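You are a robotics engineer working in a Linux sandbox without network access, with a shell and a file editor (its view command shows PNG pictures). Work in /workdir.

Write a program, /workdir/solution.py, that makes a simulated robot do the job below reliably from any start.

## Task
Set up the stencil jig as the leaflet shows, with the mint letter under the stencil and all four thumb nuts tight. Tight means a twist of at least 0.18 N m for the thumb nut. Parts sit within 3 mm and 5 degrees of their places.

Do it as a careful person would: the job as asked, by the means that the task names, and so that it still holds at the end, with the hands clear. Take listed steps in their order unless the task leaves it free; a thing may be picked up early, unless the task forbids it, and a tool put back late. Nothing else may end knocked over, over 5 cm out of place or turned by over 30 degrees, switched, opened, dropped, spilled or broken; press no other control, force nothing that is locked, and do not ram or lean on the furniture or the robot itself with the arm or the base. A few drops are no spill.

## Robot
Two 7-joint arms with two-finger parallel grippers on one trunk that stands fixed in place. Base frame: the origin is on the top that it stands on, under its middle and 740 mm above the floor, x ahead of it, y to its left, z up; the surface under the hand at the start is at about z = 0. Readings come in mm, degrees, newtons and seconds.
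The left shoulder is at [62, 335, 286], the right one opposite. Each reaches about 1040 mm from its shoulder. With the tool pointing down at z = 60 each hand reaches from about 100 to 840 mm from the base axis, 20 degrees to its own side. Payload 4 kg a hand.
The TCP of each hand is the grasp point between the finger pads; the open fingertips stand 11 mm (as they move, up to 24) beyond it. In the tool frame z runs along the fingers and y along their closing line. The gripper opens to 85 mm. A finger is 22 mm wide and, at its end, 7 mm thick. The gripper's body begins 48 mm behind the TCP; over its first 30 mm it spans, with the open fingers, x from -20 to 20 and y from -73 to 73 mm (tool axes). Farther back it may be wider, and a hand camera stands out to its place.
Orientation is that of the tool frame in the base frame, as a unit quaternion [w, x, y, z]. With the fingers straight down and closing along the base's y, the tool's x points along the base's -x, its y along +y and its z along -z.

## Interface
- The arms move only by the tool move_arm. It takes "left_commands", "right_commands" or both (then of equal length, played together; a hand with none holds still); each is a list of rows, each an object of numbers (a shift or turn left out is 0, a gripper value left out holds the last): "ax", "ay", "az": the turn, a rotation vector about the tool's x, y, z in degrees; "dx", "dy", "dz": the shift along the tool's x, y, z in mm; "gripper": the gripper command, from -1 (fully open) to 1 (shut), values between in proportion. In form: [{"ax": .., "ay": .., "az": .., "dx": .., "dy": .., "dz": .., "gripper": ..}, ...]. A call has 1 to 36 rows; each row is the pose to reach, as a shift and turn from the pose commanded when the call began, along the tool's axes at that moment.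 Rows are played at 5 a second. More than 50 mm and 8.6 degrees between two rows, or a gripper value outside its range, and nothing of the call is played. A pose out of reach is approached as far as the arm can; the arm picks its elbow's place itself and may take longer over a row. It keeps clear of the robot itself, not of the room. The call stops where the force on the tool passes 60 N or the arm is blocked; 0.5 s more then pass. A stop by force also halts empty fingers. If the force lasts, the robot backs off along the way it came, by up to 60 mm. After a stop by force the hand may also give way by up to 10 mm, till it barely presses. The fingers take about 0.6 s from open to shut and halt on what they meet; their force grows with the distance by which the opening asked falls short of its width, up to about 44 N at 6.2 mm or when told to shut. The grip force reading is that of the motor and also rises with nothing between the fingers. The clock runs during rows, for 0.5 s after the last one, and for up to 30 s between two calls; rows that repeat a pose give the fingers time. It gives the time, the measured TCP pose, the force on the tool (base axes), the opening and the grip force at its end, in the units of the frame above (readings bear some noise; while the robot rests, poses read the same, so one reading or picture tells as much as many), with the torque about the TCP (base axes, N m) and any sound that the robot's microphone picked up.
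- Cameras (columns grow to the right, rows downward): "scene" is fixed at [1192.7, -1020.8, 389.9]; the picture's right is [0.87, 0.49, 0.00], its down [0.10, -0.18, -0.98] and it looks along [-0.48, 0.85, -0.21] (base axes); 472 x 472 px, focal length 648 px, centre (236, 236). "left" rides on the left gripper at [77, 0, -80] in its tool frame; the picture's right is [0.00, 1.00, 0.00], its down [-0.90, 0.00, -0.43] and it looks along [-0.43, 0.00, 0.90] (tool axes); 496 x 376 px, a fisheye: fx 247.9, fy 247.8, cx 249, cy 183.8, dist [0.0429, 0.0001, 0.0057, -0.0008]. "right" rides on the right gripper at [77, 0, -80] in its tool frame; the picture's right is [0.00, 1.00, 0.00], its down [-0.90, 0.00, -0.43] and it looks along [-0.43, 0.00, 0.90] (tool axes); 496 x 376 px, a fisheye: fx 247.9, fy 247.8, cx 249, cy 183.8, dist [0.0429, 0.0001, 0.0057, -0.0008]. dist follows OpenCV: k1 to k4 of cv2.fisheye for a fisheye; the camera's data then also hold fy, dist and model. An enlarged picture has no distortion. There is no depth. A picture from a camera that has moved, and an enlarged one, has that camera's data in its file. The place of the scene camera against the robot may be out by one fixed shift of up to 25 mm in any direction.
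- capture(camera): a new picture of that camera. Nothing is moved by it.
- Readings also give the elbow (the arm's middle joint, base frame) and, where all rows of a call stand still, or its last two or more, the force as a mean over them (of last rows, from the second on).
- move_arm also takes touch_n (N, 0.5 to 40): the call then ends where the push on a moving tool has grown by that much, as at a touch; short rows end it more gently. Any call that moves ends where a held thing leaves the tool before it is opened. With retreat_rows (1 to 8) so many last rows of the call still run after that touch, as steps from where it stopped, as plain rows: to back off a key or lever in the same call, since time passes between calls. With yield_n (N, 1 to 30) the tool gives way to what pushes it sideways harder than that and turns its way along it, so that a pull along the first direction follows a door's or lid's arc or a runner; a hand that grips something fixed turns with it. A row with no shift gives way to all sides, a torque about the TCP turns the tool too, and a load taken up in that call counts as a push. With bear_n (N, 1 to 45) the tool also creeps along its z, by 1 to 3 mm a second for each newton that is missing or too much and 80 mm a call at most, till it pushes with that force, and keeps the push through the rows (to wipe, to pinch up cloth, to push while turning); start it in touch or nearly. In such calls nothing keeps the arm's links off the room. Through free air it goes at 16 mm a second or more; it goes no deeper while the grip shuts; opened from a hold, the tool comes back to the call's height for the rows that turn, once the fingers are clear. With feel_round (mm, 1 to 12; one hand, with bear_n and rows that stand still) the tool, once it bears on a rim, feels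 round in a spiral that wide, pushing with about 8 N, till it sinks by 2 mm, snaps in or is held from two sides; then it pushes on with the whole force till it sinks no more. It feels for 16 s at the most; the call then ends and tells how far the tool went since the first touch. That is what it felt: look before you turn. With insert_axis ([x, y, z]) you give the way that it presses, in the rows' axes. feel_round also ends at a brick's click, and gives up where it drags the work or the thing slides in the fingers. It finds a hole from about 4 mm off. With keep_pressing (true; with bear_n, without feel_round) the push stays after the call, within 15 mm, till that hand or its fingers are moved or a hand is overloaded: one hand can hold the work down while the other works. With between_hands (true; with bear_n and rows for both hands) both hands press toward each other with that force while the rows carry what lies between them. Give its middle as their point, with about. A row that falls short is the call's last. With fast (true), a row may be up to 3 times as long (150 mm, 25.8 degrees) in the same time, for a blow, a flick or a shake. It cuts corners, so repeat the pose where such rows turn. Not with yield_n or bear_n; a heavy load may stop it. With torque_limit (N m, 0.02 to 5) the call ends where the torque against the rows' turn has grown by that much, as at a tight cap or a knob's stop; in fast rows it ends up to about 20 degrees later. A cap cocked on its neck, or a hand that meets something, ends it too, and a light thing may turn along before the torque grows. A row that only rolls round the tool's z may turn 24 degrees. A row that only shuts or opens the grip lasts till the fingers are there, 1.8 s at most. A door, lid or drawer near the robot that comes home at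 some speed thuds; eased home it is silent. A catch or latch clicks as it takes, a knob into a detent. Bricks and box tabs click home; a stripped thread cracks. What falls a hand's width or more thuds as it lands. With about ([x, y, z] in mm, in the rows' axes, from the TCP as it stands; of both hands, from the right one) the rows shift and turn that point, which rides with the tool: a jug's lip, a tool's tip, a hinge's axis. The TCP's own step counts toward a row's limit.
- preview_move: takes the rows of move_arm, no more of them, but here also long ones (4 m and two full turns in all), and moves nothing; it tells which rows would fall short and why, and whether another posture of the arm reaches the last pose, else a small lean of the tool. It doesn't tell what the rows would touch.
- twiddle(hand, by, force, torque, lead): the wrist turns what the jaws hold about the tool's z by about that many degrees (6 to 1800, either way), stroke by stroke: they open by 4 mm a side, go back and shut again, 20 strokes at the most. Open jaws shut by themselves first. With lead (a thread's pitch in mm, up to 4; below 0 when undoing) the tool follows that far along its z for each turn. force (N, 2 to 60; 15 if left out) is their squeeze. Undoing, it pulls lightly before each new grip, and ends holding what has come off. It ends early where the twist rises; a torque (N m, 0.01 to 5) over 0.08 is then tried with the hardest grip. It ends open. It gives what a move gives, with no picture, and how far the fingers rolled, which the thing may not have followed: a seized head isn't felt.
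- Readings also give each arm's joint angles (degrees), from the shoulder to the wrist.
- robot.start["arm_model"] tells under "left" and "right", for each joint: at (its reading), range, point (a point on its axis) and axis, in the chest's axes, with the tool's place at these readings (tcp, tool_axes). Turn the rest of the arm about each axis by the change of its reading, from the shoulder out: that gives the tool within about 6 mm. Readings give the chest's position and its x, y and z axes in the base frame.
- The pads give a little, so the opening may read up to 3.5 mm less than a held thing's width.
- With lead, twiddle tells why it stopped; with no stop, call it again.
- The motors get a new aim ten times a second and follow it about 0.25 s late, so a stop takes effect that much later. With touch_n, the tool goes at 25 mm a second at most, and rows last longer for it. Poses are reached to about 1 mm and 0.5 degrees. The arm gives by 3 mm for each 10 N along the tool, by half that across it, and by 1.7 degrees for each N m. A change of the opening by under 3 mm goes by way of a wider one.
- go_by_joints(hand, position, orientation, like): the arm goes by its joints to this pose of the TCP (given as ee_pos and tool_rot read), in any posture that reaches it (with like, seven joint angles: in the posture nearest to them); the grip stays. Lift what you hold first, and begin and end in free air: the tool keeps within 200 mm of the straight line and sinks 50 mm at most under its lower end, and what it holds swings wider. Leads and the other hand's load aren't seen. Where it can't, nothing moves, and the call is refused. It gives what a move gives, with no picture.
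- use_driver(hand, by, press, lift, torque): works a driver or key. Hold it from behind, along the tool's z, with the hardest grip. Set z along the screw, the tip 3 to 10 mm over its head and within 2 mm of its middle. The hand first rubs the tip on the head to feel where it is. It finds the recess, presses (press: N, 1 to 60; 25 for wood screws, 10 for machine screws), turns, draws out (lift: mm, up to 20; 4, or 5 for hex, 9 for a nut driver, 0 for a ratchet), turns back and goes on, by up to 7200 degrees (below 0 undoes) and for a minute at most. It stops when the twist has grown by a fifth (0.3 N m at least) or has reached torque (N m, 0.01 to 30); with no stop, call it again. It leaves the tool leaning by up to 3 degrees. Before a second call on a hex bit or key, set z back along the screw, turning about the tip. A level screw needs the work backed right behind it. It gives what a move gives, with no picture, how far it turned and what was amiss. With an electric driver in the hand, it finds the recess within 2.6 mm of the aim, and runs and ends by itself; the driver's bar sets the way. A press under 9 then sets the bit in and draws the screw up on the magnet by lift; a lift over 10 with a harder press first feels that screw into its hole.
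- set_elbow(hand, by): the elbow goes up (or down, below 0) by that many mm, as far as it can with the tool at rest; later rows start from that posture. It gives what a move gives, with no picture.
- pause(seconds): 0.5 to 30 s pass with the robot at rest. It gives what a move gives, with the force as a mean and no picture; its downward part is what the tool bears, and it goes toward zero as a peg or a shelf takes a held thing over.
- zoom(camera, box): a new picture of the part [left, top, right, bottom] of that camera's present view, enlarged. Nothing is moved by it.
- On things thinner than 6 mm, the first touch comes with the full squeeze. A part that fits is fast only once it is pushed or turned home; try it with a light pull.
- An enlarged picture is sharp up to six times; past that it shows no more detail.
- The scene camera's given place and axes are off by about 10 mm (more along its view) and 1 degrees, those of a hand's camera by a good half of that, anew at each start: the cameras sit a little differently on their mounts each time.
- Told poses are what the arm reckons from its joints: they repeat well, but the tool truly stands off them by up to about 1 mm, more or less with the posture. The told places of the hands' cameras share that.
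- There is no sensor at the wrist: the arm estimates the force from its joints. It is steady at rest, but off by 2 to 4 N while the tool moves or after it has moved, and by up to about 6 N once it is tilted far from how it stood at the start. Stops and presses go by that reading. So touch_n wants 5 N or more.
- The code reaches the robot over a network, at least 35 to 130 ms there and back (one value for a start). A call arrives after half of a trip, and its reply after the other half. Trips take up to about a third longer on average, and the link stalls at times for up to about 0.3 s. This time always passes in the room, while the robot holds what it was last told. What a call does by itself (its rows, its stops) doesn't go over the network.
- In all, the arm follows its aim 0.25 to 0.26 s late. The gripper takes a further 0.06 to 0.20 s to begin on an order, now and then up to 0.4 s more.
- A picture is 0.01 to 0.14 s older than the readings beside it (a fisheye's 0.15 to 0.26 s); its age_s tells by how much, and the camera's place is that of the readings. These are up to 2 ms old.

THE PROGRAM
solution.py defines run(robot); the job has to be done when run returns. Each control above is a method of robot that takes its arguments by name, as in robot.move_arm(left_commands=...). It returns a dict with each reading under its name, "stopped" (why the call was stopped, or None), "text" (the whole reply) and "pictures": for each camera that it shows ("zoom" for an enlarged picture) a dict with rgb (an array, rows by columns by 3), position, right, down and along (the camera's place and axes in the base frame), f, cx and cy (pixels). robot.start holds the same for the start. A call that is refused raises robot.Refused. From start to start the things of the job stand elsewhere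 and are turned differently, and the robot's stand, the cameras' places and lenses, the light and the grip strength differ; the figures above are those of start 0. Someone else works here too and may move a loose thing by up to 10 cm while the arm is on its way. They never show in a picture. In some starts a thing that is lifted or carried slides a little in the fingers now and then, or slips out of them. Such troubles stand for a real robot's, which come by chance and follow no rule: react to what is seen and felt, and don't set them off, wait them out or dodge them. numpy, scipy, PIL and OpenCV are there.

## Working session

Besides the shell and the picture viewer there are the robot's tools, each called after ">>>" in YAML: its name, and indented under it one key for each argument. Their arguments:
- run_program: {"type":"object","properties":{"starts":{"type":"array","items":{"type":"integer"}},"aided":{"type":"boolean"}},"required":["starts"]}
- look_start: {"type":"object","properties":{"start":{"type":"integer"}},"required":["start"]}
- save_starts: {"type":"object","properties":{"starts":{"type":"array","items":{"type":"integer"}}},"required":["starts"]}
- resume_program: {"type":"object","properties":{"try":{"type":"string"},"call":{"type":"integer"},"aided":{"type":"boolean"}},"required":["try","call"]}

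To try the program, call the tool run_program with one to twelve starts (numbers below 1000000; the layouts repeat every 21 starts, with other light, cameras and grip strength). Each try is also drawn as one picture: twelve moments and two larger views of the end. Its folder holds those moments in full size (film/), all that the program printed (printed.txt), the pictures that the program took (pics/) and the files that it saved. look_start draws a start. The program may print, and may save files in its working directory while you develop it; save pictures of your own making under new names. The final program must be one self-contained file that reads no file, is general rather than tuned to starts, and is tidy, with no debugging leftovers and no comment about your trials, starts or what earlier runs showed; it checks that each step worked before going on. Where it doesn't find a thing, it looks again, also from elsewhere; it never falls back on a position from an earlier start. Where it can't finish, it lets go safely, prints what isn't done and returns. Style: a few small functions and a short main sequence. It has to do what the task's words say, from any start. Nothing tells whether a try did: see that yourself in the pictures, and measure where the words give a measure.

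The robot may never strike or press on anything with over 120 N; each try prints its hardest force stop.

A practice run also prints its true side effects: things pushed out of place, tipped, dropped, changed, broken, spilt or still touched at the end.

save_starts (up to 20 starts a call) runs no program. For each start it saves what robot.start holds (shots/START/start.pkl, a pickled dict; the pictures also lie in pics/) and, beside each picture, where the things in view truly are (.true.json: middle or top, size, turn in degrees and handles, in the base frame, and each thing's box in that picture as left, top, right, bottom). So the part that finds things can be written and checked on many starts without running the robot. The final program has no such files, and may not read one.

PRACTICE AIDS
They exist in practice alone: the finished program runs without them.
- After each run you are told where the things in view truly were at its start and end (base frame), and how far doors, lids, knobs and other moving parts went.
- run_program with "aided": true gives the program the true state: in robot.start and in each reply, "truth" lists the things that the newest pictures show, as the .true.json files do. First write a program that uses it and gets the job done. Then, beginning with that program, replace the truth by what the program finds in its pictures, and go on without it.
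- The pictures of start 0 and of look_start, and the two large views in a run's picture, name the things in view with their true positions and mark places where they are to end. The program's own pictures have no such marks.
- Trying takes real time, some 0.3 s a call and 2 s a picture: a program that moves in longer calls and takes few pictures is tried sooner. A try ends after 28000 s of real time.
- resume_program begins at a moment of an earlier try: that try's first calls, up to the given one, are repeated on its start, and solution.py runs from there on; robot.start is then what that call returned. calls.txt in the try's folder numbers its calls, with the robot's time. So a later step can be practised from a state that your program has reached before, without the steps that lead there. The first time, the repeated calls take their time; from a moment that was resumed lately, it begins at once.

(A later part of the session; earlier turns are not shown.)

```bash
cd /workdir && cat src/c_job.py
```

```text
# ---------------------------------------------------------------- getting about

LANE = 430        # x from which on a hand passes the leaflet safely


def go(arm, *goals, **options):
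    stopped = arm.move(*goals, **options)
    if stopped:
        raise Failure(f"the {arm.name} arm was {stopped}")


def within_reach(arm, tool):
    """Leans the tool forward till the wrist is clear of the shoulder."""
    while arm.stretch(tool) < 245:
        tool = pose(z=0.2) @ leaning(tool, *tool[1, :2])
    return tool


def hovering(arm, x, y, z, turn):
    """A tool pose in free air, at this place or as near to it as the arm reaches with ease."""
    tool = pointing_down(x, y, z, turn)
    return pose(x=min(0, 690 - arm.stretch(tool))) @ within_reach(arm, tool)


def headings(arm, last):
    """Headings from the present one to the last, so close that the wrist turns the right way."""
    return np.linspace(arm.winding, last, 2 + int(abs(last - arm.winding) / 160))


def travel(arm, goal, lowest=130, **options):
    """Goes up while coming upright, across along the lane, and down to the goal."""
    x, y, z = arm.aim[:3, 3]
    rise = [hovering(arm, x, y, max(z, lowest), turn) for turn in headings(arm, heading(goal))[:-1]]
    over = at_height(goal, max(goal[2, 3], lowest))
    lane = [pose(x=LANE - end[0, 3]) @ end for end in (rise[-1], over)
            if end[0, 3] < LANE and abs(goal[1, 3] - y) > 50]
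    go(arm, *rise, *lane, over, goal, settle=1, **options)


def get_ready(arm):
    """Brings the arm out to its side, elbow up and camera away from the leaflet."""
    go(arm, at_height(arm.aim, 380))
    arm.aim = pointing_down(LANE, arm.side * 380, 380)
    arm.call("go_by_joints", hand=arm.name, position=arm.aim[:3, 3].tolist(),
             orientation=[0, 1, 0, 0], like=[0, 10, 0, 80, 0, 90, 0])


def park(arm):
    spot = pointing_down(480, arm.side * 460, 290)
    if norm(numbers(inv(spot) @ arm.aim)) > 10:
        travel(arm, spot)


@dataclass(eq=False)
class Step:
    part: Part
    place: np.ndarray     # in the jig's frame


STEPS = ([Step(STOP, pose(x, 0, 16, rz=90)) for x in (72, -72)] + [Step(LETTER, pose(z=18))]
         + [Step(RAIL, pose(0, y, 18)) for y in (-61, 61)] + [Step(FRAME, pose(z=31))]
         + [Step(NUT, pose(*STUDS[k], 50)) for k in (3, 1, 0, 2)])


@dataclass
class Job:
    arm: Arm                  # the one at work
    idle: Arm
    done: list
    jig: np.ndarray = None
    home: np.ndarray = None   # a tool pose at which the present part can be set down
    setbacks: int = 0         # this and the following count within the present step
    blocked_grips: int = 0
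    turned: float = 0.0

    def use(self, side):
        """Gives the arm on this side, with the other one out of its way."""
        if side != self.arm.side:
            park(self.arm)
            self.arm, self.idle = self.idle, self.arm
        return self.arm

    def to_do(self):
        return [step for step in STEPS if step not in self.done]


# ---------------------------------------------------------------- finding things

MOUNT_LEEWAY = (10, 10, 10, 1, 1, 1)
LOOKOUTS = ((480, 300, 290, 0), (400, 300, 340, 0), (560, 130, 220, 0), (460, 330, 240, 60))


def find_jig(arm):
    for x, y, turn in ((500, 0, 0), (520, 120, -20), (470, -110, 20)):
        travel(arm, pointing_down(x, arm.side * y, 290, turn))
        view = arm.look()
        for jig in detect(JIG, [view], 0, FREE, (12,)):
            if jig[0, 3] > LANE - 100:
                return pose(*jig[:2, 3], JIG.height, rz=heading(jig)), view
    raise Failure("the jig can't be found")


def calibrate(job, side):
    """Works out the true mount of a hand's camera, and the jig's pose, from views of the jig."""
    arm = job.use(side)
    jig, view = find_jig(arm)
    views = [view]
    for y, z, turn in ((-70, 190, 0), (0, 135, -85), (0, 115, 0), (0, 135, 85), (100, 195, 0)):
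        arm.move(jig @ pointing_down(0, y * side, z, turn * side), settle=1)
        views.append(arm.look())
    for reach in (20, 3):
        jig, support = fit(JIG, views, jig, reach=reach, mount_leeway=MOUNT_LEEWAY)
    if support < 0.7:
        raise Failure(f"the {arm.name} camera's views of the jig don't agree")
    arm.mount, job.jig = view.mount, jig


def follow_jig(job, views, leeway, *covers):
    """Measures the jig anew, by those of its edges that no part hides."""
    for view in views:
        view.covers = [(step.part, job.jig @ step.place) for step in job.done] + list(covers)
    jig, support = fit(JIG, views, job.jig, leeway, 5)
    for view in views:
        view.covers = []
    if support < 0.55:
        raise Failure("the jig is not where it was")
    job.jig = jig


def in_line(view, placed, other):
    """Whether the camera sees two poses in the same direction."""
    sight, offset = (m[:3, 3] - view.camera[:3, 3] for m in (placed, other))
    return norm(np.cross(sight, offset)) < 18 * norm(sight)


def is_loose(job, part, view, placed):
    """Whether it is neither a drawing on the leaflet nor a part that is already in its place."""
    on_leaflet = placed[0, 3] < LANE - 140 and (part is NUT or abs(placed[1, 3]) < 200)
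    return not on_leaflet and not any(in_line(view, placed, job.jig @ step.place)
                                      for step in job.done if step.part is part)


def lies_on_table(part, placed):
    return placed[2, 3] < part.height + 4


def hints(job, part, view):
    """Rough poses of all that may be such a part, however it lies; those by the jig first."""
    if part is NUT:
        found = [guess for guess in candidates(NUT, view, 35) if has_its_colours(NUT, view, guess)]
    else:
        found = [placed for shape in shapes(part) for floor in FLOORS
                 for placed in detect(shape, [view], floor, ASKEW, (16, 6))]
    wood, kept = face_colour(JIG, view, job.jig), []
    for placed in found:
        if (is_loose(job, part, view, placed)
                and tint_gap(face_colour(part, view, placed), wood) > 0.035
                and not any(in_line(view, placed, other) for other in kept)):
            kept.append(placed)
    return sorted(kept, key=lambda placed: norm((placed - job.jig)[:2, 3]))


def examine(job, part, hint):
    """Takes two close looks at a part that may have fallen; gives its shape and pose, or None."""
    arm, near, views = job.use(handier_side(job, hint)), hint[:3, 3], []
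    for x in (45, -15):
        travel(arm, hovering(arm, near[0] + x, near[1], 165, heading(facing(arm, hint))), gap=50)
        view = arm.look()
        views.append(arm.look_closer(view, [near], 60) if part is NUT else view)
    found = fit_fallen_nut(views, near) if part is NUT else fit_fallen(part, views, near)
    return found if found and is_loose(job, part, view, found[1]) else None


def lookouts(job):
    """Views of the table from one place after another, the first from over the jig."""
    first = job.arm.side
    travel(job.arm, pointing_down(500, job.jig[1, 3] + first * 30, 290))
    view = job.arm.look()
    follow_jig(job, [view], LYING)
    yield view
    for x, y, z, turn in LOOKOUTS:
        for side in (first, -first):
            travel(job.use(side), pointing_down(x, job.jig[1, 3] + side * y, z, side * turn))
            yield job.arm.look()


def search(job, step):
    """Looks for the loose part for this step; gives its shape as it lies, and its pose."""
    part = step.part
    for view in lookouts(job):
        if job.setbacks:
            found = filter(None, (examine(job, part, hint) for hint in hints(job, part, view)))
        else:
            lying = sorted(detect(part, [view]), key=lambda placed: -step.place[1, 3] * placed[1, 3])
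            found = [(part, placed) for placed in lying if not overlaps(JIG, job.jig, placed[:3, 3])
                     and is_loose(job, part, view, placed)]
        for shape, placed in found:
            return shape, placed
    raise Failure(f"no loose {part.name} can be found")


def inspect(job, part, expected, leeway, reach):
    """Measures the part, and the jig along with it, from where the hand is."""
    arm = job.arm
    view = arm.look()
    points = apply(expected, part.points)
    x, y, _ = apply(inv(arm.tool), points).T
    views = [view, arm.look_closer(view, points[(x > -45) & (abs(y) < 50)])]
    placed, support = fit(part, views, expected, leeway, reach)
    if support < part.evidence:
        raise Failure(f"the {part.name} is not where it should be")
    follow_jig(job, views, (2, 2, 0, 0, 0, 0.7), (part, placed))
    return placed


# ---------------------------------------------------------------- taking a part

def handier_side(job, *poses):
    """The side whose arm reaches all these poses with the least stretch."""
    tools = [pointing_down(*m[:2, 3], 120) for m in poses]
    return min((job.arm, job.idle), key=lambda arm: max(560, *map(arm.stretch, tools))).side


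def facing(arm, placed):
    """Of the two equal poses of a part, the one that turns the camera to the arm's own side."""
    outward = np.clip(arm.side * placed[1, 3] / 5, 20, 40)
    return placed if abs(arm.side * heading(placed) - outward) <= 90 else placed @ pose(rz=180)


def grip_on(job, part):
    """The tool's pose in the part's frame; it shifts along when the fingers were blocked."""
    x, y = {RAIL: (-10, 0), FRAME: (15, 62 * job.arm.side)}.get(part, (0, 0))
    if not part.collar:
        x += (0, 0, 0.3, -0.3)[job.blocked_grips % 4] * np.max(part.outline)
    return pointing_down(x, y, part.spare - part.height + fingertip(part.width))


def grasp(job, part, placed):
    """The tool's pose for taking a part; it leans the way that a nut is tipped, or to reach far."""
    arm, tool = job.arm, placed @ grip_on(job, part)
    upright = leaning(tool, ry=np.degrees(np.arctan(tool[2, 0] / tool[2, 2])))
    options = (leaning(upright, ry=-np.clip(part.tipped[1], -20, 20)), upright,
               leaning(upright, *upright[1, :2] * -3))
    return within_reach(arm, min(options, key=lambda m: max(715, arm.stretch(m @ pose(z=-100)))))


def way_out(job, placed):
    """A pose at the part, whose x leads straight away from the jig's nearest side."""
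    x, y, _ = apply(inv(job.jig), placed[:3, 3])
    turn = 90 * np.sign(y) if abs(x) < 98 else 180 * (x < 0)
    return pose(*placed[:3, 3], rz=heading(job.jig) + turn)


def drag_clear(job, part, placed):
    """Slides a part away from the jig under the fingertips, and back from what it may meet."""
    arm, out = job.arm, way_out(job, placed)
    top, ways = (facing(arm, out @ pose(x=5)), [15]) if part.collar else (placed, [36, 18])
    on_top = within_reach(arm, top @ pointing_down(0, 0, fingertip(5)))
    go(arm, pose(z=20) @ on_top)
    arm.set_gap(5)
    arm.move(pose(z=-3) @ on_top, step=2, touch_n=6)
    arm.move(*(pose(*out[:3, 0] * way) @ arm.aim for way in ways), step=4, bear_n=7)


def reach_round(job, part, placed):
    """Brings the open fingers down round the part, looking on the way; gives the part's pose."""
    arm, views = job.arm, []
    flat = lies_on_table(part, placed)
    if flat:
        placed = pose(*placed[:2, 3], part.height, rz=heading(placed))
    room = 6 if job.blocked_grips else 12
    travel(arm, grasp(job, part, placed) @ pose(z=-100), gap=part.width + room)
    for reach, height in ((12, 25), (4, 0)):
        if not part.tipped[1]:
            views = [arm.look()] + ([] if flat else views)
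            placed, support = fit(part, views, placed,
                                  LYING if flat else FREE if part is NUT else ASKEW, reach)
            if support < part.evidence:
                raise Failure(f"the {part.name} is no longer where it was")
        goal = grasp(job, part, placed) @ pose(z=-height)
        arm.move(goal, settle=1, touch_n=10)
        if arm.tool[2, 3] - goal[2, 3] > part.height - part.spare - 5:
            if part.collar or flat and job.blocked_grips:
                drag_clear(job, part, placed)
            job.blocked_grips += 1
            raise Failure(f"the fingers don't get round the {part.name}")
    return placed


def pick(job, part, placed):
    arm = job.arm
    on_its_rim = part.tipped[1] % 180
    if part.collar and not on_its_rim:
        placed = way_out(job, placed) @ pose(rz=(0, 0, 60, -45)[job.blocked_grips % 4])
    placed = reach_round(job, part, placed if on_its_rim else facing(arm, placed))
    arm.set_gap(0)
    if abs(arm.gap - part.width) > 4:
        arm.set_gap(part.width + 12)
        raise Failure(f"the grip missed the {part.name}")
    grip = grip_on(job, part)
    squared = pose(*numbers(inv(arm.tool) @ placed @ grip) * (1, 0, 1, 0, 1, 0))
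    arm.held = squared @ inv(grip) @ pose(0, 0, 0, *part.tipped)
    if part.collar:
        job.home = pointing_down(480, job.jig[1, 3] + arm.side * 260, 26, -arm.side * 50)
    elif job.home is None or lies_on_table(part, placed) and not any(part.tipped):
        job.home = arm.aim


def check_grip(arm, part):
    if arm.gap < part.width - 5:
        raise Failure(f"the {part.name} has slipped out")
    if -arm.held[2, 2] < np.cos(np.radians({NUT: 5, STOP: 18}.get(part, 9))):
        raise Failure(f"the {part.name} is askew in the fingers")


def resting_pose(job):
    """The tool's pose for setting the held part down, leaning so that the part comes to lie flat."""
    arm = job.arm
    lean = (150 - numbers(arm.held @ pose(rx=180))[3:5]) % 360 - 150
    rx, ry = np.clip(lean, (-50, -35), (50, 70))
    options = leaning(job.home, rx, ry), leaning(job.home, -rx, ry)
    return max(options, key=lambda tool: (260 < arm.stretch(tool) < 715,
                                          norm(apply(tool, (0, 0, -100)) - job.jig[:3, 3])))


def put_back(job):
    """Frees the hand: what it holds goes back on the table, unless that is a nut on its thread."""
    arm = job.arm
    if arm.read("grip_force") < 8:
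        return
    if arm.gap > 8 and not job.turned:
        goal = resting_pose(job)
        travel(arm, pose(z=70) @ job.home, 160, step=25)
        go(arm, pose(z=60) @ goal, settle=1)
        arm.move(goal, step=2, touch_n=8)
    arm.set_gap(arm.gap + 10)
    arm.move(arm.aim @ pose(z=-30), step=10)


# ---------------------------------------------------------------- placing a part

IN_HAND = (5, 1.5, 3, 1, 4, 1.5)
NUT_IN_HAND = (5, 1.5, 0, 1, 4, 0)      # how deep it sits is felt better than seen
NUDGES = ((0, 0), (0, 0), (1.3, 0), (-1.3, 0), (0, 1.3), (0, -1.3))


def misfit(part, placed, goal):
    """The largest sideways miss at the foot of the part's holes, or else of its outline."""
    points = np.pad(np.array(part.holes or part.outline), ((0, 0), (0, 1))) - [0, 0, part.height]
    return norm((apply(placed, points) - apply(goal, points))[:, :2], axis=1).max()


def line_up(job, part, spot):
    """Brings the held part to this spot over the jig."""
    arm, leeway = job.arm, NUT_IN_HAND if part is NUT else IN_HAND
    for tolerance in np.arange(0.5, 1.5, 0.13):
        placed = inspect(job, part, arm.tool @ arm.held, leeway, 10)
        arm.held, goal = inv(arm.tool) @ placed, job.jig @ spot
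        check_grip(arm, part)
        if misfit(part, placed, goal) < tolerance and abs(placed[2, 3] - goal[2, 3]) < 2.5:
            return
        tool = goal @ inv(arm.held)
        go(arm, pose(z=5) @ tool, tool, step=15, settle=1)
    raise Failure(f"the {part.name} doesn't line up")


def lower(job, place, step):
    """Lowers the held part till it rests; gives how far it then is above its place."""
    def above():
        return (inv(job.jig @ place) @ job.arm.tool @ job.arm.held)[2, 3]

    job.arm.move(pose(z=-above() - 2) @ job.arm.aim, step=step, touch_n=9)
    return above()


def finds_stud(job, place):
    """A nut that is on its stud sinks 2 mm deeper than one that rests on the stud's tip."""
    arm, centred = job.arm, job.arm.aim
    on_tip = STUD_HEIGHT + NUT.height - place[2, 3]
    go(arm, centred @ pose(y=4.5))
    slid = lower(job, place, 1.5) - on_tip
    arm.held = pose(z=slid) @ arm.held
    go(arm, centred @ pose(y=4.5), centred @ pose(z=-4), centred, settle=1)
    sank = abs(slid) < 1.5 and on_tip - lower(job, place, 1.5) > 1.1
    return sank and arm.readings["stopped"] is not None     # with no touch felt, it has only tipped


def takes_thread(job, place):
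    """Gives the nut its first turn, and lets go only if it then holds against a light pull."""
    arm, stud, job.turned = job.arm, job.jig @ place, 120
    start, pushed, turned, pulled, eased, undone = (
        stud @ pose(z=z, rz=-share * job.turned) @ inv(stud) @ arm.aim
        for z, share in ((0, 0), (-1.5, 0), (-1.5, 1), (2.5, 1), (0, 1), (2, -0.5)))
    go(arm, pushed, turned, pulled, step=1, settle=2)
    arm.aim = pulled
    if (pulled - arm.tool)[2, 3] < 1.7 and arm.read("wrist_force")[2] > -6:
        go(arm, start, undone)
        job.turned = 0
        return False
    go(arm, eased)
    arm.set_gap(NUT.width + 12)
    go(arm, start)
    return True


def put(job, part, place):
    """Carries the held part over the jig and lowers it; gives whether it went into its place."""
    arm = job.arm
    check_grip(arm, part)
    above = at_height(place, STUD_HEIGHT + 22 + part.height)
    if part is NUT:
        above[0, 3] = 50      # from over a near stud, too little of the jig is in view
    over = job.jig @ above @ inv(arm.held)
    travel(arm, over, over[2, 3] + 2.5 * tilt(arm.aim), step=25)
    check_grip(arm, part)
    entry = {STOP: PIN_HEIGHT, LETTER: STOP.height}.get(part, STUD_HEIGHT)
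    for nudge in NUDGES:
        line_up(job, part, pose(*nudge) @ at_height(place, entry + 4 + part.height))
        lined_up = arm.aim
        if part is NUT:
            seated = finds_stud(job, place) and takes_thread(job, place)
        else:
            seated = lower(job, place, 3) < 2.5
        check_grip(arm, part)
        if seated:
            return True
        go(arm, lined_up, step=8, settle=1)
    return False


def check(job, part, place):
    """Lifts the open hand off the part and sees that it is in its place."""
    go(job.arm, pose(z=45) @ job.arm.aim, step=20, settle=1)
    placed = inspect(job, part, job.jig @ place, (2, 2, 2, 1, 1, 1), 5)
    goal = job.jig @ place
    if misfit(part, placed, goal) > (1.6 if part is LETTER else 2.6) or (placed - goal)[2, 3] > 3.5:
        raise Failure(f"the {part.name} is off its place")


# ---------------------------------------------------------------- the thumb nuts

THREAD = 1800     # a nut turns at least so far before it meets the frame
TWISTS = (0.25, 0.25, 0.25, 0.22, 0.2, 0.19)    # N m; a weak grip slips before the first of these


def nut_grip(job, place):
    return pointing_down(*apply(job.jig @ place @ grip_on(job, NUT), (0, 0, -2)))


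def turn_nut(job, place, by, torque):
    """Gives whether the fingers met this torque."""
    arm = job.arm
    reply = arm.call("twiddle", hand=arm.name, by=by, torque=torque, lead=1.0)
    job.turned += reply["fingers rolled"]
    x, y, z = *arm.tool[:2, 3], nut_grip(job, place)[2, 3]
    go(arm, *(pointing_down(x, y, z, turn) for turn in headings(arm, 0)[1:]))
    if "nothing" in str(reply["stopped"]):
        job.turned = 0
        raise Failure("the thumb nut has left its stud")
    return "rose" in str(reply["stopped"])


def tighten(job, place):
    if not any(turn_nut(job, place, 810, twist) and job.turned > THREAD for twist in TWISTS):
        raise Failure("the thumb nut doesn't get tight")
    for _ in range(2):
        turn_nut(job, place, 60, 0.4)


def return_to_nut(job, place):
    """Brings the fingers back round a nut that is on its thread, and so must not be lifted."""
    travel(job.arm, pose(z=40) @ nut_grip(job, place), gap=NUT.width + 12)
    go(job.arm, nut_grip(job, place), touch_n=10)


# ---------------------------------------------------------------- the job

def fetch(job, step):
    """Finds the step's part, takes it with the handier arm and puts it in its place."""
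    shape, placed = search(job, step)
    home = placed if job.home is None else job.home
    arm = job.use(handier_side(job, placed, job.jig @ step.place if step.part is NUT else home))
    pick(job, shape, placed)
    if not put(job, shape, facing(arm, step.place)):
        if step.part is RAIL:     # the letter lies loose, and may have been pushed in the way
            job.done = [earlier for earlier in job.done if earlier.part is not LETTER]
        raise Failure(f"the {step.part.name} doesn't go down into its place")


def do_next_step(job):
    step = job.to_do()[0]
    if job.setbacks:
        job.jig = find_jig(job.arm)[0]
    if job.turned:
        return_to_nut(job, step.place)
    else:
        fetch(job, step)
    if step.part is NUT:
        tighten(job, step.place)
    else:
        job.arm.set_gap(step.part.width + 9)
    check(job, step.part, facing(job.arm, step.place))
    job.done.append(step)


def persist(job, task, *arguments):
    """Does the task, freeing the hand and trying anew after a setback; gives whether it worked."""
    for job.setbacks in range(12):
        try:
            put_back(job)
            task(*arguments)
            job.home, job.blocked_grips, job.turned = None, 0, 0
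            return True
        except Failure as trouble:
            print(f"Setback: {trouble}.")
    return False


def run(robot):
    readings = dict(robot.start)
    job = Job(Arm(robot, "right", readings), Arm(robot, "left", readings), [])
    going = (all(persist(job, get_ready, arm) for arm in (job.idle, job.arm))
             and all(persist(job, calibrate, job, side) for side in (-1, 1)))
    for _ in range(2 * len(STEPS)):
        going = going and job.to_do() and persist(job, do_next_step, job)
    persist(job, park, job.arm)
    if job.to_do():
        print("Not done:", ", ".join(step.part.name for step in job.to_do()))
```

```bash
cd /workdir && cat src/a_vision.py
```

```text
"""Sets up the stencil jig: end stops, letter, side rails, stencil frame, thumb nuts.

Lengths are in mm, angles in degrees, poses are 4 x 4 matrices in the base frame.
A part's own frame lies in the middle of its top face, with x along its long side.
"""
from dataclasses import dataclass, replace

import cv2
import numpy as np
from scipy.ndimage import gaussian_filter1d, maximum_filter
from scipy.optimize import least_squares
from scipy.spatial.transform import Rotation

inv = np.linalg.inv
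norm = np.linalg.norm


class Failure(Exception):
    """A step that could not be done."""


# ---------------------------------------------------------------- poses

def pose(x=0.0, y=0.0, z=0.0, rx=0.0, ry=0.0, rz=0.0):
    m = np.eye(4)
    m[:3, :3] = Rotation.from_rotvec(np.radians([rx, ry, rz])).as_matrix()
    m[:3, 3] = x, y, z
    return m


def numbers(m):
    """The shift and the rotation vector of a pose."""
    return np.r_[m[:3, 3], np.degrees(Rotation.from_matrix(m[:3, :3]).as_rotvec())]


def apply(m, points):
    return np.asarray(points, float) @ m[:3, :3].T + m[:3, 3]


def heading(m):
    return np.degrees(np.arctan2(m[1, 0], m[0, 0]))


def tilt(m):
    return np.degrees(np.arccos(min(abs(m[2, 2]), 1)))


def at_height(m, z):
    return pose(z=z - m[2, 3]) @ m


def leaning(tool, rx=0.0, ry=0.0):
    """A tool pose, turned about the fingertips."""
    return tool @ pose(z=20, rx=rx, ry=ry) @ pose(z=-20)


def pointing_down(x, y, z, turn=0.0):
    """A tool pose; with no turn the hand's camera is on the side away from the robot."""
    return pose(x, y, z, rz=turn) @ pose(rx=180)


# ---------------------------------------------------------------- the parts

def box(x, y):
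    return [(x, y), (-x, y), (-x, -y), (x, -y)]


def circle(radius, centre=(0, 0), sides=16):
    angles = np.arange(sides) * 2 * np.pi / sides
    return np.c_[np.cos(angles), np.sin(angles)] * radius + centre


def along_outline(corners, spacing):
    """Points on a closed outline, each followed by its outward normal."""
    corners = np.array(corners, float)
    rows = []
    for a, b in zip(corners, np.roll(corners, -1, axis=0)):
        length = norm(b - a)
        count = int(np.clip(length / spacing, 1, 30))
        for share in (np.arange(count) + 1) / (count + 1):
            rows.append([*(a + (b - a) * share), 0, (b - a)[1] / length, (a - b)[0] / length, 0])
    return np.array(rows)


@dataclass(eq=False)
class Part:
    name: str
    outline: list
    height: float
    contrast: tuple       # weights of red, green and blue that set it off from its background
    hues: tuple
    saturations: tuple
    width: float = 50.0   # between the fingers
    holes: tuple = ()
    bore: float = 3.5
    window: tuple = ()
    collar: float = 0.0   # height of a narrower piece under it
    chamfer: float = 0.0
    roughness: float = 0.2
    evidence: float = 0.7  # the share of its edges that must be seen
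    spare: float = 3.0    # height of the fingertips over its foot
    tipped: tuple = (0, 0)  # how far it has fallen over, about x and y

    def __post_init__(self):
        edges = [along_outline(self.outline, 2.5)]
        self.outer = len(edges[0])
        self.face = np.vstack([edges[0][:, :3] - self.width * share * edges[0][:, 3:]
                               for share in (0.2, 0.4)])
        if self.chamfer:
            edges.append(edges[0] - self.chamfer * np.pad(edges[0][:, 3:], ((0, 0), (0, 3))))
            edges[0][:, 2] = -self.chamfer
        if self.window:
            edges.append(along_outline(self.window[::-1], 5))
        edges += [along_outline(circle(self.bore, hole)[::-1], 5) for hole in self.holes]
        self.points, self.normals = np.hsplit(np.vstack(edges), 2)


STUDS = box(80, 61)
STUD_HEIGHT = 39
PIN_HEIGHT = 14
HALF_LETTER = [(60, -45), (60, 45), (37, 45), (37, 20), (-37, 20), (-37, 45)]

JIG = Part("jig", box(109.8, 119.8), 26, (1, 0, -0.5), (20, 70), (0.08, 0.7))
STOP = Part("end stop", box(36, 11), 16, (-1, 0, 1), (180, 240), (0.18, 1), 22,
            ((22, 0), (-22, 0)), 4.5)
LETTER = Part("letter", HALF_LETTER + [(-x, -y) for x, y in HALF_LETTER], 18,
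              (-1, 2, -0.7), (95, 185), (0.06, 1), 40)
RAIL = Part("side rail", box(95, 15), 18, (1, 0, -1), (8, 45), (0.3, 1), 30, ((80, 0), (-80, 0)))
FRAME = Part("stencil frame", box(95, 76), 13, (0, 0, 1), (-60, 300), (0, 0.25), 28,
             STUDS, window=box(64, 48))
NUT = Part("thumb nut", circle(13.6, sides=60), 19, (1, -2, 1), (-15, 14), (0.3, 1), 27.5,
           collar=6, chamfer=2, roughness=0.6, evidence=0.55)
NUT_BODY = np.array([(*point, z) for radius, z in ((11.7, 6.5), (13.8, 4.5), (13.8, -6.5), (8, -12.5))
                     for point in circle(radius, sides=24)])


def shapes(part):
    """The ways in which a fallen part may look from above: a bar may stand on its side."""
    on_its_side = replace(part, outline=box(np.max(part.outline), part.height / 2), height=part.width,
                          width=part.height, holes=(), spare=part.width - 8, tipped=(90, 0))
    return [part, on_its_side] if part in (STOP, RAIL) else [part]


# ---------------------------------------------------------------- seeing

def fingertip(gap):
    """How far the fingertips stand beyond the TCP at this opening."""
    return np.sqrt(57 ** 2 - (gap / 2 - 6) ** 2) - 32.7


class View:
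    """A picture from a hand's camera; mount is the correction to that camera's told pose."""

    def __init__(self, picture, tool, gap, mount):
        self.picture, self.tool, self.gap, self.mount = picture, tool, gap, mount
        self.rgb = np.asarray(picture["rgb"], np.float32)
        axes = np.c_[picture["right"], picture["down"], picture["along"]]
        self.told = pose(*picture["position"])
        self.told[:3, :3] = Rotation.from_matrix(axes).as_matrix()
        self.covers = []    # parts, with their poses, that hide what lies behind them

    @property
    def camera(self):
        return self.told @ self.mount

    def project(self, points):
        lens = self.picture
        local = apply(inv(self.camera), points)
        if "dist" in lens:
            radius = norm(local[..., :2], axis=-1) + 1e-9
            angle = np.arctan2(radius, local[..., 2])
            scale = angle * np.polyval([*lens["dist"][::-1], 1], angle ** 2) / radius
        else:
            scale = 1 / np.maximum(local[..., 2], 1)
        focal = [lens["f"], lens.get("fy", lens["f"])]
        return local[..., :2] * scale[..., None] * focal + [lens["cx"] - 0.5, lens["cy"] - 0.5]

    def colours(self, pixels):
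        grid = np.float32(pixels).reshape(len(pixels), -1, 2)
        found = cv2.remap(self.rgb, grid, None, cv2.INTER_LINEAR, borderMode=cv2.BORDER_REPLICATE)
        return found.reshape(*pixels.shape[:-1], 3)

    def shows(self, points):
        """Which points lie in the picture and are hidden neither by the hand nor by a cover."""
        pixels = self.project(points)
        inside = ((pixels > 4) & (pixels < np.array(self.rgb.shape[1::-1]) - 5)).all(axis=1)
        eye = self.camera[:3, 3]
        rays = points - eye
        for part, placed in self.covers:
            start, ends = apply(inv(placed), eye), apply(inv(placed), points)
            for level in (0, -part.height):
                crossing = start + (ends - start) * (level - start[2]) / (ends[:, 2:] - start[2])
                inside &= (abs(crossing[:, :2]) > np.max(part.outline, axis=0) + 2).any(axis=1)
        lengths = norm(rays, axis=1, keepdims=True)
        shares = np.minimum(np.arange(55, 160, 3) / lengths, 1)
        x, y, z = apply(inv(self.tool), eye + rays[:, None] * shares[..., None]).T
        beside, tip = abs(y) - self.gap / 2, fingertip(self.gap)
        spread = 5 + (self.gap / 2 - 6) * np.clip((z + 77) / 50, 0, 1)
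        finger = (abs(x) < 11.5) & (beside > 1) & (beside < 14) & (z < tip)
        links = (abs(x) < 18) & (abs(y) > spread) & (z < tip - 41)
        body = (abs(x) < 20) & (z < -48)
        return inside & ~((finger | links | body) & (beside < 26)).any(axis=0)


def feet(part, view, placed):
    """The part's edge points, moved down to the foot of each side that faces the camera."""
    eye = apply(inv(placed), view.camera[:3, 3])
    facing = ((eye - part.points) * part.normals).sum(axis=1) > 0
    facing[part.outer:] = False
    return part.points - np.outer(facing, [0, 0, part.height - part.collar - part.chamfer])


def face_colour(part, view, placed):
    points = apply(placed, part.face)
    shown = view.shows(points)
    return np.median(view.colours(view.project(points[shown] if shown.any() else points)), axis=0)


def tint_gap(colours, colour):
    a, b = colours + 8, colour + 8
    return norm(a / a.sum(axis=-1, keepdims=True) - b / b.sum(), axis=-1)


def likeness(colours, colour):
    shade = np.log((colours + 8).sum(axis=-1) / (colour + 8).sum())
    shade /= np.where(shade > 0, 0.35, 0.8)
    return np.exp(-(tint_gap(colours, colour) / 0.11) ** 2 - shade ** 2)


class Edges:
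    """The likely true edges on lines across a part's expected edges in one view."""

    def __init__(self, part, view, placed, reach):
        shown = view.shows(apply(placed, part.points))
        shown[0] |= not shown.any()
        self.view, self.points = view, part.points[shown]
        normals = part.normals[shown]
        self.pixels, ahead, outward, foot = (
            view.project(apply(placed, points))
            for points in (self.points, self.points + np.cross(normals, [0, 0, 0.1]),
                           self.points + normals, feet(part, view, placed)[shown]))
        along = (ahead - self.pixels) / norm(ahead - self.pixels, axis=1, keepdims=True)
        across = along[:, ::-1] * [-1, 1]
        scale = ((outward - self.pixels) * across).sum(axis=1)
        self.across, self.scale = across * np.sign(scale)[:, None], abs(scale)

        limit = np.clip(self.scale * reach, 3, 120)[:, None]
        steps = np.arange(-limit.max() - 5, limit.max() + 5, 0.5)
        lines = [start[:, None] + self.across[:, None] * steps[:, None]
                 for start in (self.pixels, foot)]
        profiles = np.array([sum(view.colours(line + along[:, None] * k) for k in (-1, 0, 1)) / 3
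                             for line in lines])
        slopes = 2 * norm(gaussian_filter1d(profiles, 1.6, axis=2, order=1), axis=3)
        slope = np.sqrt(slopes + 1).mean(axis=0) ** 2 - 1
        before, after = np.roll(slope, 1, axis=1), np.roll(slope, -1, axis=1)
        alike = likeness(profiles, face_colour(part, view, placed))
        merit = (slope >= before) * (slope > after) * (abs(steps) <= limit) * slope / (slope + 6)
        merit *= np.roll(alike[0], 5, axis=1) * (1 - 0.6 * np.roll(alike[1], -5, axis=1))
        offset = steps + (0.25 * (before - after) / (before - 2 * slope + after - 1e-6)).clip(-1, 1)
        best = np.argsort(-merit, axis=1)[:, :4]
        self.offsets = np.take_along_axis(offset, best, axis=1)
        self.merits = np.take_along_axis(merit * (merit > 0.12), best, axis=1)

    def shift(self, placed):
        """How far the expected edges move along their lines with the part at this pose."""
        pixels = self.view.project(apply(placed, self.points))
        return ((pixels - self.pixels) * self.across).sum(axis=1)


def best_values(trials, slopes, offsets, merits, widths):
    """Draws each trial to the edges near it; gives the best one and the edges that agree."""
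    for width in widths:
        misses = (offsets - (trials @ slopes.T)[..., None]) / width[:, None]
        nearness = merits * np.exp(-0.5 * misses ** 2)
        chosen = nearness.argmax(axis=2)
        targets = offsets[np.arange(len(offsets)), chosen]
        weighted = slopes.T * (nearness.max(axis=2) / np.maximum(width, 2) ** 2)[:, None]
        normal = weighted @ slopes + np.eye(trials.shape[1])
        trials = np.linalg.solve(normal, weighted @ targets[..., None])[..., 0]
    best = np.argmax(nearness.max(axis=2).sum(axis=1) - 0.5 * (trials ** 2).sum(axis=1))
    return trials[best], ((abs(misses[best]) < 1.5) & (merits > 0)).any(axis=1)


LYING = (6, 6, 0, 0, 0, 4)
FREE = (6, 6, 6, 2, 2, 4)
ASKEW = (6, 6, 8, 12, 12, 6)
FLOORS = (0, 26, 44, 57)    # heights at which a fallen part may lie


def fit(part, views, guess, leeway=LYING, reach=8.0, mount_leeway=(0,) * 6):
    """Fits the part's edges to the views; gives its pose and the share of edges that agree.

    With a mount_leeway, the views' common mount is corrected as well.
    """
    leeway = np.r_[leeway, mount_leeway] * ((np.arange(12) != 5) | (part is not NUT))
    units = np.diag(leeway)[leeway > 0]
    mount = views[0].mount

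    def unpack(values):
        change = values @ units
        for view in views:
            view.mount = mount @ pose(*change[6:])
        return guess @ pose(*change[:6])

    values = np.zeros(len(units))
    scatter = np.random.default_rng(0).normal(size=(80, len(units))) * np.linspace(0, 1, 80)[:, None]
    for distance, tries, narrowing in ((reach, 80, (0.4, 0.3, 0.2, 0.12, 0.08, 0.05)),
                                       (2, 1, (0.4, 0.3, 0.2, 0.1)), (1.2, 1, (0, 0, 0))):
        edges = [Edges(part, view, unpack(values), distance) for view in views]
        slopes = np.array([np.concatenate([edge.shift(unpack(values + step)) for edge in edges])
                           for step in np.eye(len(units)) / 100]).T * 100
        offsets = np.vstack([edge.offsets for edge in edges]) + (slopes @ values)[:, None]
        merits = np.vstack([edge.merits for edge in edges])
        scale = np.concatenate([edge.scale for edge in edges])
        widths = [np.maximum(scale * max(distance * share, part.roughness), 1) for share in narrowing]
        values, agreeing = best_values(values + scatter[:tries], slopes, offsets, merits, widths)
    return unpack(values), agreeing.sum() / max(len(agreeing), 0.3 * len(part.points))


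def candidates(part, view, top):
    """Poses at which the picture, seen as a plane at this height, has the part's outline."""
    radius = norm(part.points, axis=1).max()
    cell = max(radius / 32, 2.0)
    xs, ys = np.arange(150, 800, cell), view.camera[1, 3] + np.arange(-450, 450, cell)
    plane = np.stack([*np.meshgrid(xs, ys), np.full((len(ys), len(xs)), top)], axis=-1)
    image = view.colours(view.project(plane)) @ np.float32(part.contrast)
    image = cv2.GaussianBlur(image, (0, 0), 1.0)
    slopes = np.gradient(image)[::-1]
    slopes = slopes / (np.hypot(*slopes) + 4)
    half = int(radius / cell) + 2
    turns = [0] if part is NUT else np.arange(-90, 90, 90 / half)
    best, best_turn = np.zeros_like(image), np.zeros_like(image)
    for turn in turns:
        spots = np.rint(apply(pose(rz=turn), part.points[:part.outer]) / cell).astype(int) + half
        kernel = np.zeros((2 * half + 1, 2 * half + 1, 3), np.float32)
        np.add.at(kernel, (spots[:, 1], spots[:, 0]), apply(pose(rz=turn), part.normals[:part.outer]))
        score = -sum(cv2.filter2D(slopes[k], -1, kernel[..., k]) for k in (0, 1)) / part.outer
        best_turn[score > best] = turn
        best = np.maximum(best, score)
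    peaks = np.argwhere((best == maximum_filter(best, 9)) & (best > 0.3))
    peaks = sorted(peaks, key=lambda peak: -best[tuple(peak)])
    return [pose(xs[column], ys[row], top, rz=best_turn[row, column]) for row, column in peaks]


def colour_mask(part, rgb):
    hue, saturation, value = cv2.split(cv2.cvtColor(np.float32(rgb) / 255, cv2.COLOR_RGB2HSV))
    return (((hue - part.hues[0]) % 360 <= part.hues[1] - part.hues[0]) & (value > 0.25)
            & (part.saturations[0] <= saturation) & (saturation <= part.saturations[1]))


def has_its_colours(part, view, placed):
    return colour_mask(part, [[face_colour(part, view, placed)]]).item()


def has_its_holes(part, view, placed):
    """Whether they stand out from its face, be they dark or filled by a pin."""
    if part.window or not part.holes:
        return True
    centres = apply(placed, [(*hole, 0) for hole in part.holes])
    inside = view.colours(view.project(centres))[view.shows(centres)]
    face = face_colour(part, view, placed)
    return (norm(inside - face, axis=1) > 0.2 * norm(face)).all()


def on_paper(part, view, placed):
    """Whether it is a drawing on the leaflet: all round it is pale, as the table never is."""
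    ring = apply(placed, (part.points + 7 * part.normals)[:part.outer])
    paleness = view.colours(view.project(ring)).min(axis=1)
    return np.median(paleness) > 0.8 * face_colour(part, view, placed).max()


def overlaps(part, placed, point, margin=0.0):
    local = apply(inv(placed), point)
    return cv2.pointPolygonTest(np.float32(part.outline), tuple(local[:2]), True) > -margin


def detect(part, views, floor=0.0, leeway=LYING, reaches=(6,)):
    """All such parts that lie at about this height in the views, the surest first."""
    view, found = views[0], []
    likely = [guess for guess in candidates(part, view, floor + part.height)[:60]
              if has_its_colours(part, view, guess) and (floor or not on_paper(part, view, guess))]
    for placed in likely[:10]:
        if any(overlaps(part, other, placed[:3, 3]) for other in found):
            continue
        for reach in reaches:
            placed, support = fit(part, views, placed, leeway, reach)
        shown = view.shows(apply(placed, part.points)).mean()
        if support > part.evidence + 0.1 and shown > 0.7 and has_its_holes(part, view, placed):
            found.append(placed)
    return found


def fit_fallen(part, views, near):
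    """How a fallen part lies near this point: its shape as seen from above, and its pose."""
    options = [(shape, *fit(shape, views, placed, ASKEW, 4))
               for shape in shapes(part) for floor in FLOORS
               for placed in detect(shape, views, floor, ASKEW, (16, 6))
               if overlaps(shape, placed, near, 30)]
    return max(options, key=lambda option: option[2])[:2] if options else None


def silhouette(view, near):
    """The pixels of the nut-coloured patch that is nearest to this point."""
    rgb = cv2.GaussianBlur(view.rgb, (0, 0), 1.5)
    glare = rgb[..., 0] > 225
    mask = np.uint8(colour_mask(replace(NUT, saturations=(np.where(glare, 0.16, 0.42), 1)), rgb))
    mask = cv2.dilate(cv2.erode(mask, np.ones((7, 7))), np.ones((5, 5)))
    _, labels, sizes, centres = cv2.connectedComponentsWithStats(mask)
    patches = [k for k in range(1, len(sizes)) if sizes[k, cv2.CC_STAT_AREA] > 1000]
    nearest = min(patches, key=lambda k: norm(centres[k] - view.project(near)), default=0)
    return np.argwhere(labels == nearest)[:, ::-1]


def fit_silhouettes(views, near):
    """The pose of the nut's body that matches its silhouettes in enlarged views, or None."""
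    directions = circle(1, sides=24).T
    extents = np.array([(silhouette(view, near) @ directions).max(axis=0) for view in views])

    def misses(values):
        body = apply(pose(*values), NUT_BODY)
        expected = np.array([(view.project(body) @ directions).max(axis=0) for view in views])
        return ((expected - extents) * NUT.width / 2 / extents.mean(axis=1)[:, None]).ravel()

    best = min((least_squares(misses, [*near, *turn], loss="soft_l1", f_scale=0.3, max_nfev=30)
                for angle in (20, 80) for turn in circle(angle, sides=6)), key=lambda r: r.cost)
    return pose(*best.x) if np.median(abs(best.fun)) < 0.6 else None


def fit_fallen_nut(views, near):
    """Like fit_fallen; the shape stands upright where the nut is, and tells how that is tipped."""
    body = fit_silhouettes(views, near)
    if body is None:
        return None
    x, y, z = body[:3, 2] * np.sign(body[2, 2] + 0.35)    # it can't rest on the edge of its face
    lean, turn = np.degrees([np.arccos(z) * np.sign(x), np.arctan(y / x)])
    if tilt(body) < 25:
        face = np.pad(np.vstack([circle(radius) for radius in range(1, 8)]), ((0, 0), (0, 1)))
        shades = views[-1].colours(views[-1].project(face + body[:3, 3] + (0, 0, 8))).sum(axis=1)
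        bore_up = np.percentile(shades, 4) < 0.8 * np.median(shades)
        lean, turn = 180 * bore_up, 0
    foot = body[2, 3] + apply(pose(ry=lean), NUT_BODY)[:, 2].min()
    floor = min(FLOORS, key=lambda level: abs(level - foot))
    sight = (body - views[-1].camera)[:3, 3]
    x, y, _ = body[:3, 3] + sight * (floor - foot) / sight[2]
    shape = replace(NUT, spare=5.5, tipped=(0, lean)) if lean else NUT
    return shape, pose(x, y, floor + NUT.height, rz=turn)
```

>>> run_program:
  starts: [189,190,191]

```text
start 189: the program ran to its end; ended at 1260 s after 355 calls; force stops 0; side effects: none; picture: runs/041_start189/film.png
truly, at the start (base frame, mm): stencil jig middle [460.0, 70.0, 33.0], turned 90.0 degrees; side rail middle [459.0, 253.0, 9.0], turned 97.0 degrees; end stop middle [575.0, 438.0, 8.0], turned 95.0 degrees; side rail middle [440.0, 327.0, 9.0], turned 87.0 degrees; end stop middle [259.0, 350.0, 8.0], turned 119.0 degrees; small serif letter middle [486.0, -316.0, 9.0], turned 110.0 degrees; stencil frame middle [422.0, -158.0, 7.0], turned 92.0 degrees; thumb nut middle [662.0, -54.0, 10.0], turned 104.0 degrees; thumb nut middle [604.0, -102.0, 10.0], turned 75.0 degrees; thumb nut middle [614.0, 222.0, 10.0], turned 98.0 degrees; thumb nut middle [589.0, 282.0, 10.0], turned 74.0 degrees; leaflet middle [180.0, 0.0, 133.0], turned 96.0 degrees
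truly, at the end (base frame, mm): stencil jig middle [459.0, 69.0, 33.0], turned 90.0 degrees; side rail middle [459.0, 8.0, 35.0], turned 90.0 degrees; end stop middle [531.0, 69.0, 34.0], turned 90.0 degrees; side rail middle [459.0, 130.0, 35.0], turned 90.0 degrees; small serif letter middle [459.0, 69.0, 35.0], turned 90.0 degrees; stencil frame middle [459.0, 68.0, 50.0], turned 90.0 degrees; thumb nut middle [539.0, 130.0, 66.0], turned 65.0 degrees; thumb nut middle [539.0, 8.0, 66.0], turned 41.0 degrees; thumb nut middle [379.0, 7.0, 66.0], turned -86.0 degrees; thumb nut middle [379.0, 129.0, 66.0], turned 41.0 degrees
Setback: the left arm was stopped in row 8 (left hand): the held thing left the tool; the commanded pose is now the measured one.
Setback: the thumb nut is askew in the fingers.

start 190: the program ran to its end; ended at 1220 s after 347 calls; force stops 0; side effects: none; picture: runs/041_start190/film.png
truly, at the start (base frame, mm): stencil jig middle [460.0, 70.0, 33.0], turned 90.0 degrees; side rail middle [422.0, 244.0, 9.0], turned 82.0 degrees; end stop middle [528.0, 450.0, 8.0], turned 105.0 degrees; side rail middle [452.0, 330.0, 9.0], turned 85.0 degrees; end stop middle [295.0, 381.0, 8.0], turned 73.0 degrees; small serif letter middle [438.0, -351.0, 9.0], turned 96.0 degrees; stencil frame middle [473.0, -157.0, 7.0], turned 89.0 degrees; thumb nut middle [621.0, -18.0, 10.0], turned 76.0 degrees; thumb nut middle [605.0, -106.0, 10.0], turned 113.0 degrees; thumb nut middle [654.0, 212.0, 10.0], turned 94.0 degrees; thumb nut middle [613.0, 143.0, 10.0], turned 74.0 degrees; leaflet middle [182.0, -16.0, 133.0], turned 95.0 degrees
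truly, at the end (base frame, mm): stencil jig middle [460.0, 68.0, 33.0], turned 89.0 degrees; side rail middle [459.0, 7.0, 35.0], turned 89.0 degrees; end stop middle [532.0, 68.0, 34.0], turned 90.0 degrees; side rail middle [461.0, 129.0, 35.0], turned 89.0 degrees; small serif letter middle [461.0, 68.0, 35.0], turned 90.0 degrees; stencil frame middle [460.0, 68.0, 50.0], turned 90.0 degrees; thumb nut middle [379.0, 8.0, 66.0], turned 31.0 degrees; thumb nut middle [539.0, 6.0, 66.0], turned 72.0 degrees; thumb nut middle [381.0, 130.0, 66.0], turned 52.0 degrees; thumb nut middle [541.0, 128.0, 66.0], turned 33.0 degrees
Setback: the stencil frame is no longer where it was.

start 191: the program ran to its end; ended at 1245 s after 330 calls; force stops 0; side effects: none; picture: runs/041_start191/film.png
truly, at the start (base frame, mm): stencil jig middle [460.0, -30.0, 33.0], turned 90.0 degrees; side rail middle [482.0, 153.0, 9.0], turned 97.0 degrees; end stop middle [322.0, 334.0, 8.0], turned 69.0 degrees; side rail middle [455.0, 226.0, 9.0], turned 85.0 degrees; end stop middle [410.0, 324.0, 8.0], turned 76.0 degrees; small serif letter middle [508.0, -410.0, 9.0], turned 90.0 degrees; stencil frame middle [462.0, -253.0, 7.0], turned 90.0 degrees; thumb nut middle [601.0, -267.0, 10.0], turned 104.0 degrees; thumb nut middle [603.0, -29.0, 10.0], turned 84.0 degrees; thumb nut middle [641.0, 116.0, 10.0], turned 76.0 degrees; thumb nut middle [625.0, 220.0, 10.0], turned 125.0 degrees; leaflet middle [204.0, -14.0, 133.0], turned 87.0 degrees
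truly, at the end (base frame, mm): stencil jig middle [460.0, -30.0, 33.0], turned 90.0 degrees; side rail middle [460.0, -92.0, 35.0], turned 90.0 degrees; side rail middle [460.0, 30.0, 35.0], turned 90.0 degrees; end stop middle [532.0, -30.0, 34.0], turned 90.0 degrees; small serif letter middle [461.0, -30.0, 35.0], turned 90.0 degrees; stencil frame middle [461.0, -30.0, 50.0], turned 91.0 degrees; thumb nut middle [541.0, -91.0, 66.0], turned 66.0 degrees; thumb nut middle [381.0, -92.0, 66.0], turned 33.0 degrees; thumb nut middle [540.0, 31.0, 66.0], turned 35.0 degrees; thumb nut middle [380.0, 30.0, 66.0], turned 90.0 degrees
Setback: the letter is no longer where it was.
```

View /workdir/runs/041_start189/film.png

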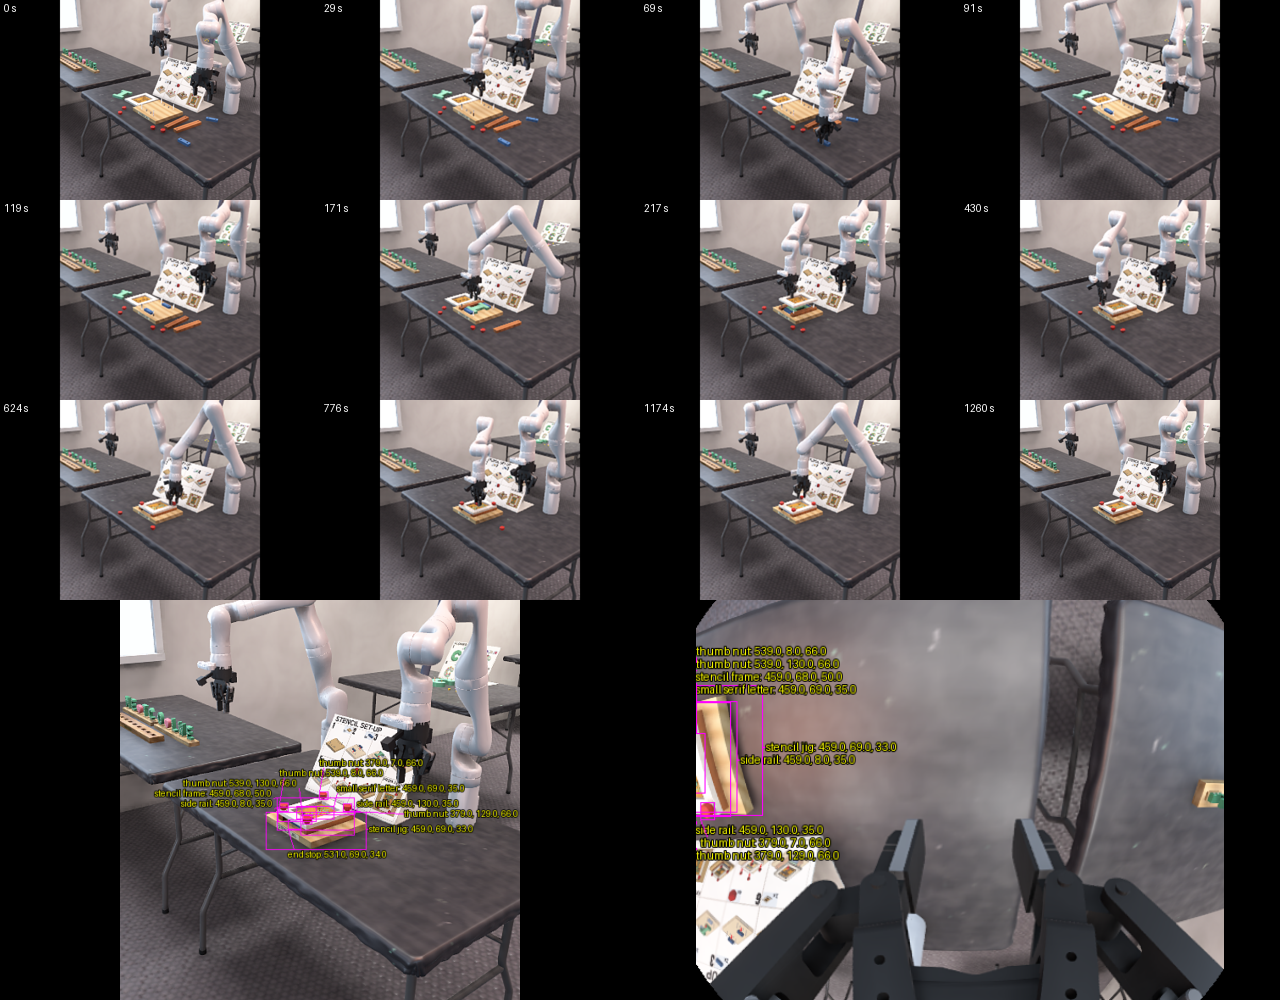

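```bash
cd /workdir && ls runs/041_start189 && grep -n twiddle runs/041_start189/calls.txt | cut -c1-260 && cat tw.py && cat pm.py
```

```text
calls.txt
film
film.png
pics
printed.txt
solution.py
178:178 321.8 s twiddle
180:180 385.4 s twiddle
182:182 430.1 s twiddle
184:184 444.9 s twiddle
186:186 457.2 s twiddle
214:214 560.3 s twiddle
216:216 623.9 s twiddle
218:218 661.1 s twiddle
220:220 682.9 s twiddle
222:222 696.0 s twiddle
306:306 867.3 s twiddle
308:308 930.9 s twiddle
310:310 975.9 s twiddle
312:312 989.0 s twiddle
314:314 1005.0 s twiddle
342:342 1110.6 s twiddle
344:344 1174.3 s twiddle
346:346 1210.0 s twiddle
348:348 1233.2 s twiddle
350:350 1251.5 s twiddle
import glob,re,sys
for run in sorted(sum([glob.glob('/workdir/runs/'+a+'*') for a in sys.argv[1:]],[])):
    L=[l for l in open(run+'/log.txt') if l.startswith('#')]
    z=lambda l: re.search(r'\[\S+ \S+ (\S+)',l).group(1)
    fz=lambda l: re.search(r'F \[\S+ \S+ (\S+)\]',l).group(1)
    out=[]
    for i,l in enumerate(L):
        if "'by':" in l and "'by':" not in L[i-2]:
            row=re.search(r'row (\d+)',L[i-1])
            s=f"{l.split()[2]} {z(L[i-1])} F{fz(L[i-1])} r{row and row[1]} -> {z(l)}"
            j=i;tot=0
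            while j<len(L) and "'by': 810" in L[j]: tot+=float(re.search(r'rolled: ([\d.]+)',L[j])[1]);j+=2
            out.append(s+f' {tot:.0f}')
    print(run[-8:],' | '.join(out))
import sys,glob
from PIL import Image,ImageDraw
run=glob.glob('/workdir/runs/'+sys.argv[1])[0];ims=[]
for n in sys.argv[2:]:
    for f in glob.glob(f'{run}/pics/{int(n):03d}_*.png'):
        im=Image.open(f).convert('RGB');im.thumbnail((496,400));ImageDraw.Draw(im).text((4,4),f.split('/')[-1],fill=(255,255,0));ims.append(im)
M=Image.new('RGB',(496*4,400*((len(ims)+3)//4)))
for i,im in enumerate(ims): M.paste(im,(i%4*496,i//4*400))
M.save('/workdir/v/a.png')
```

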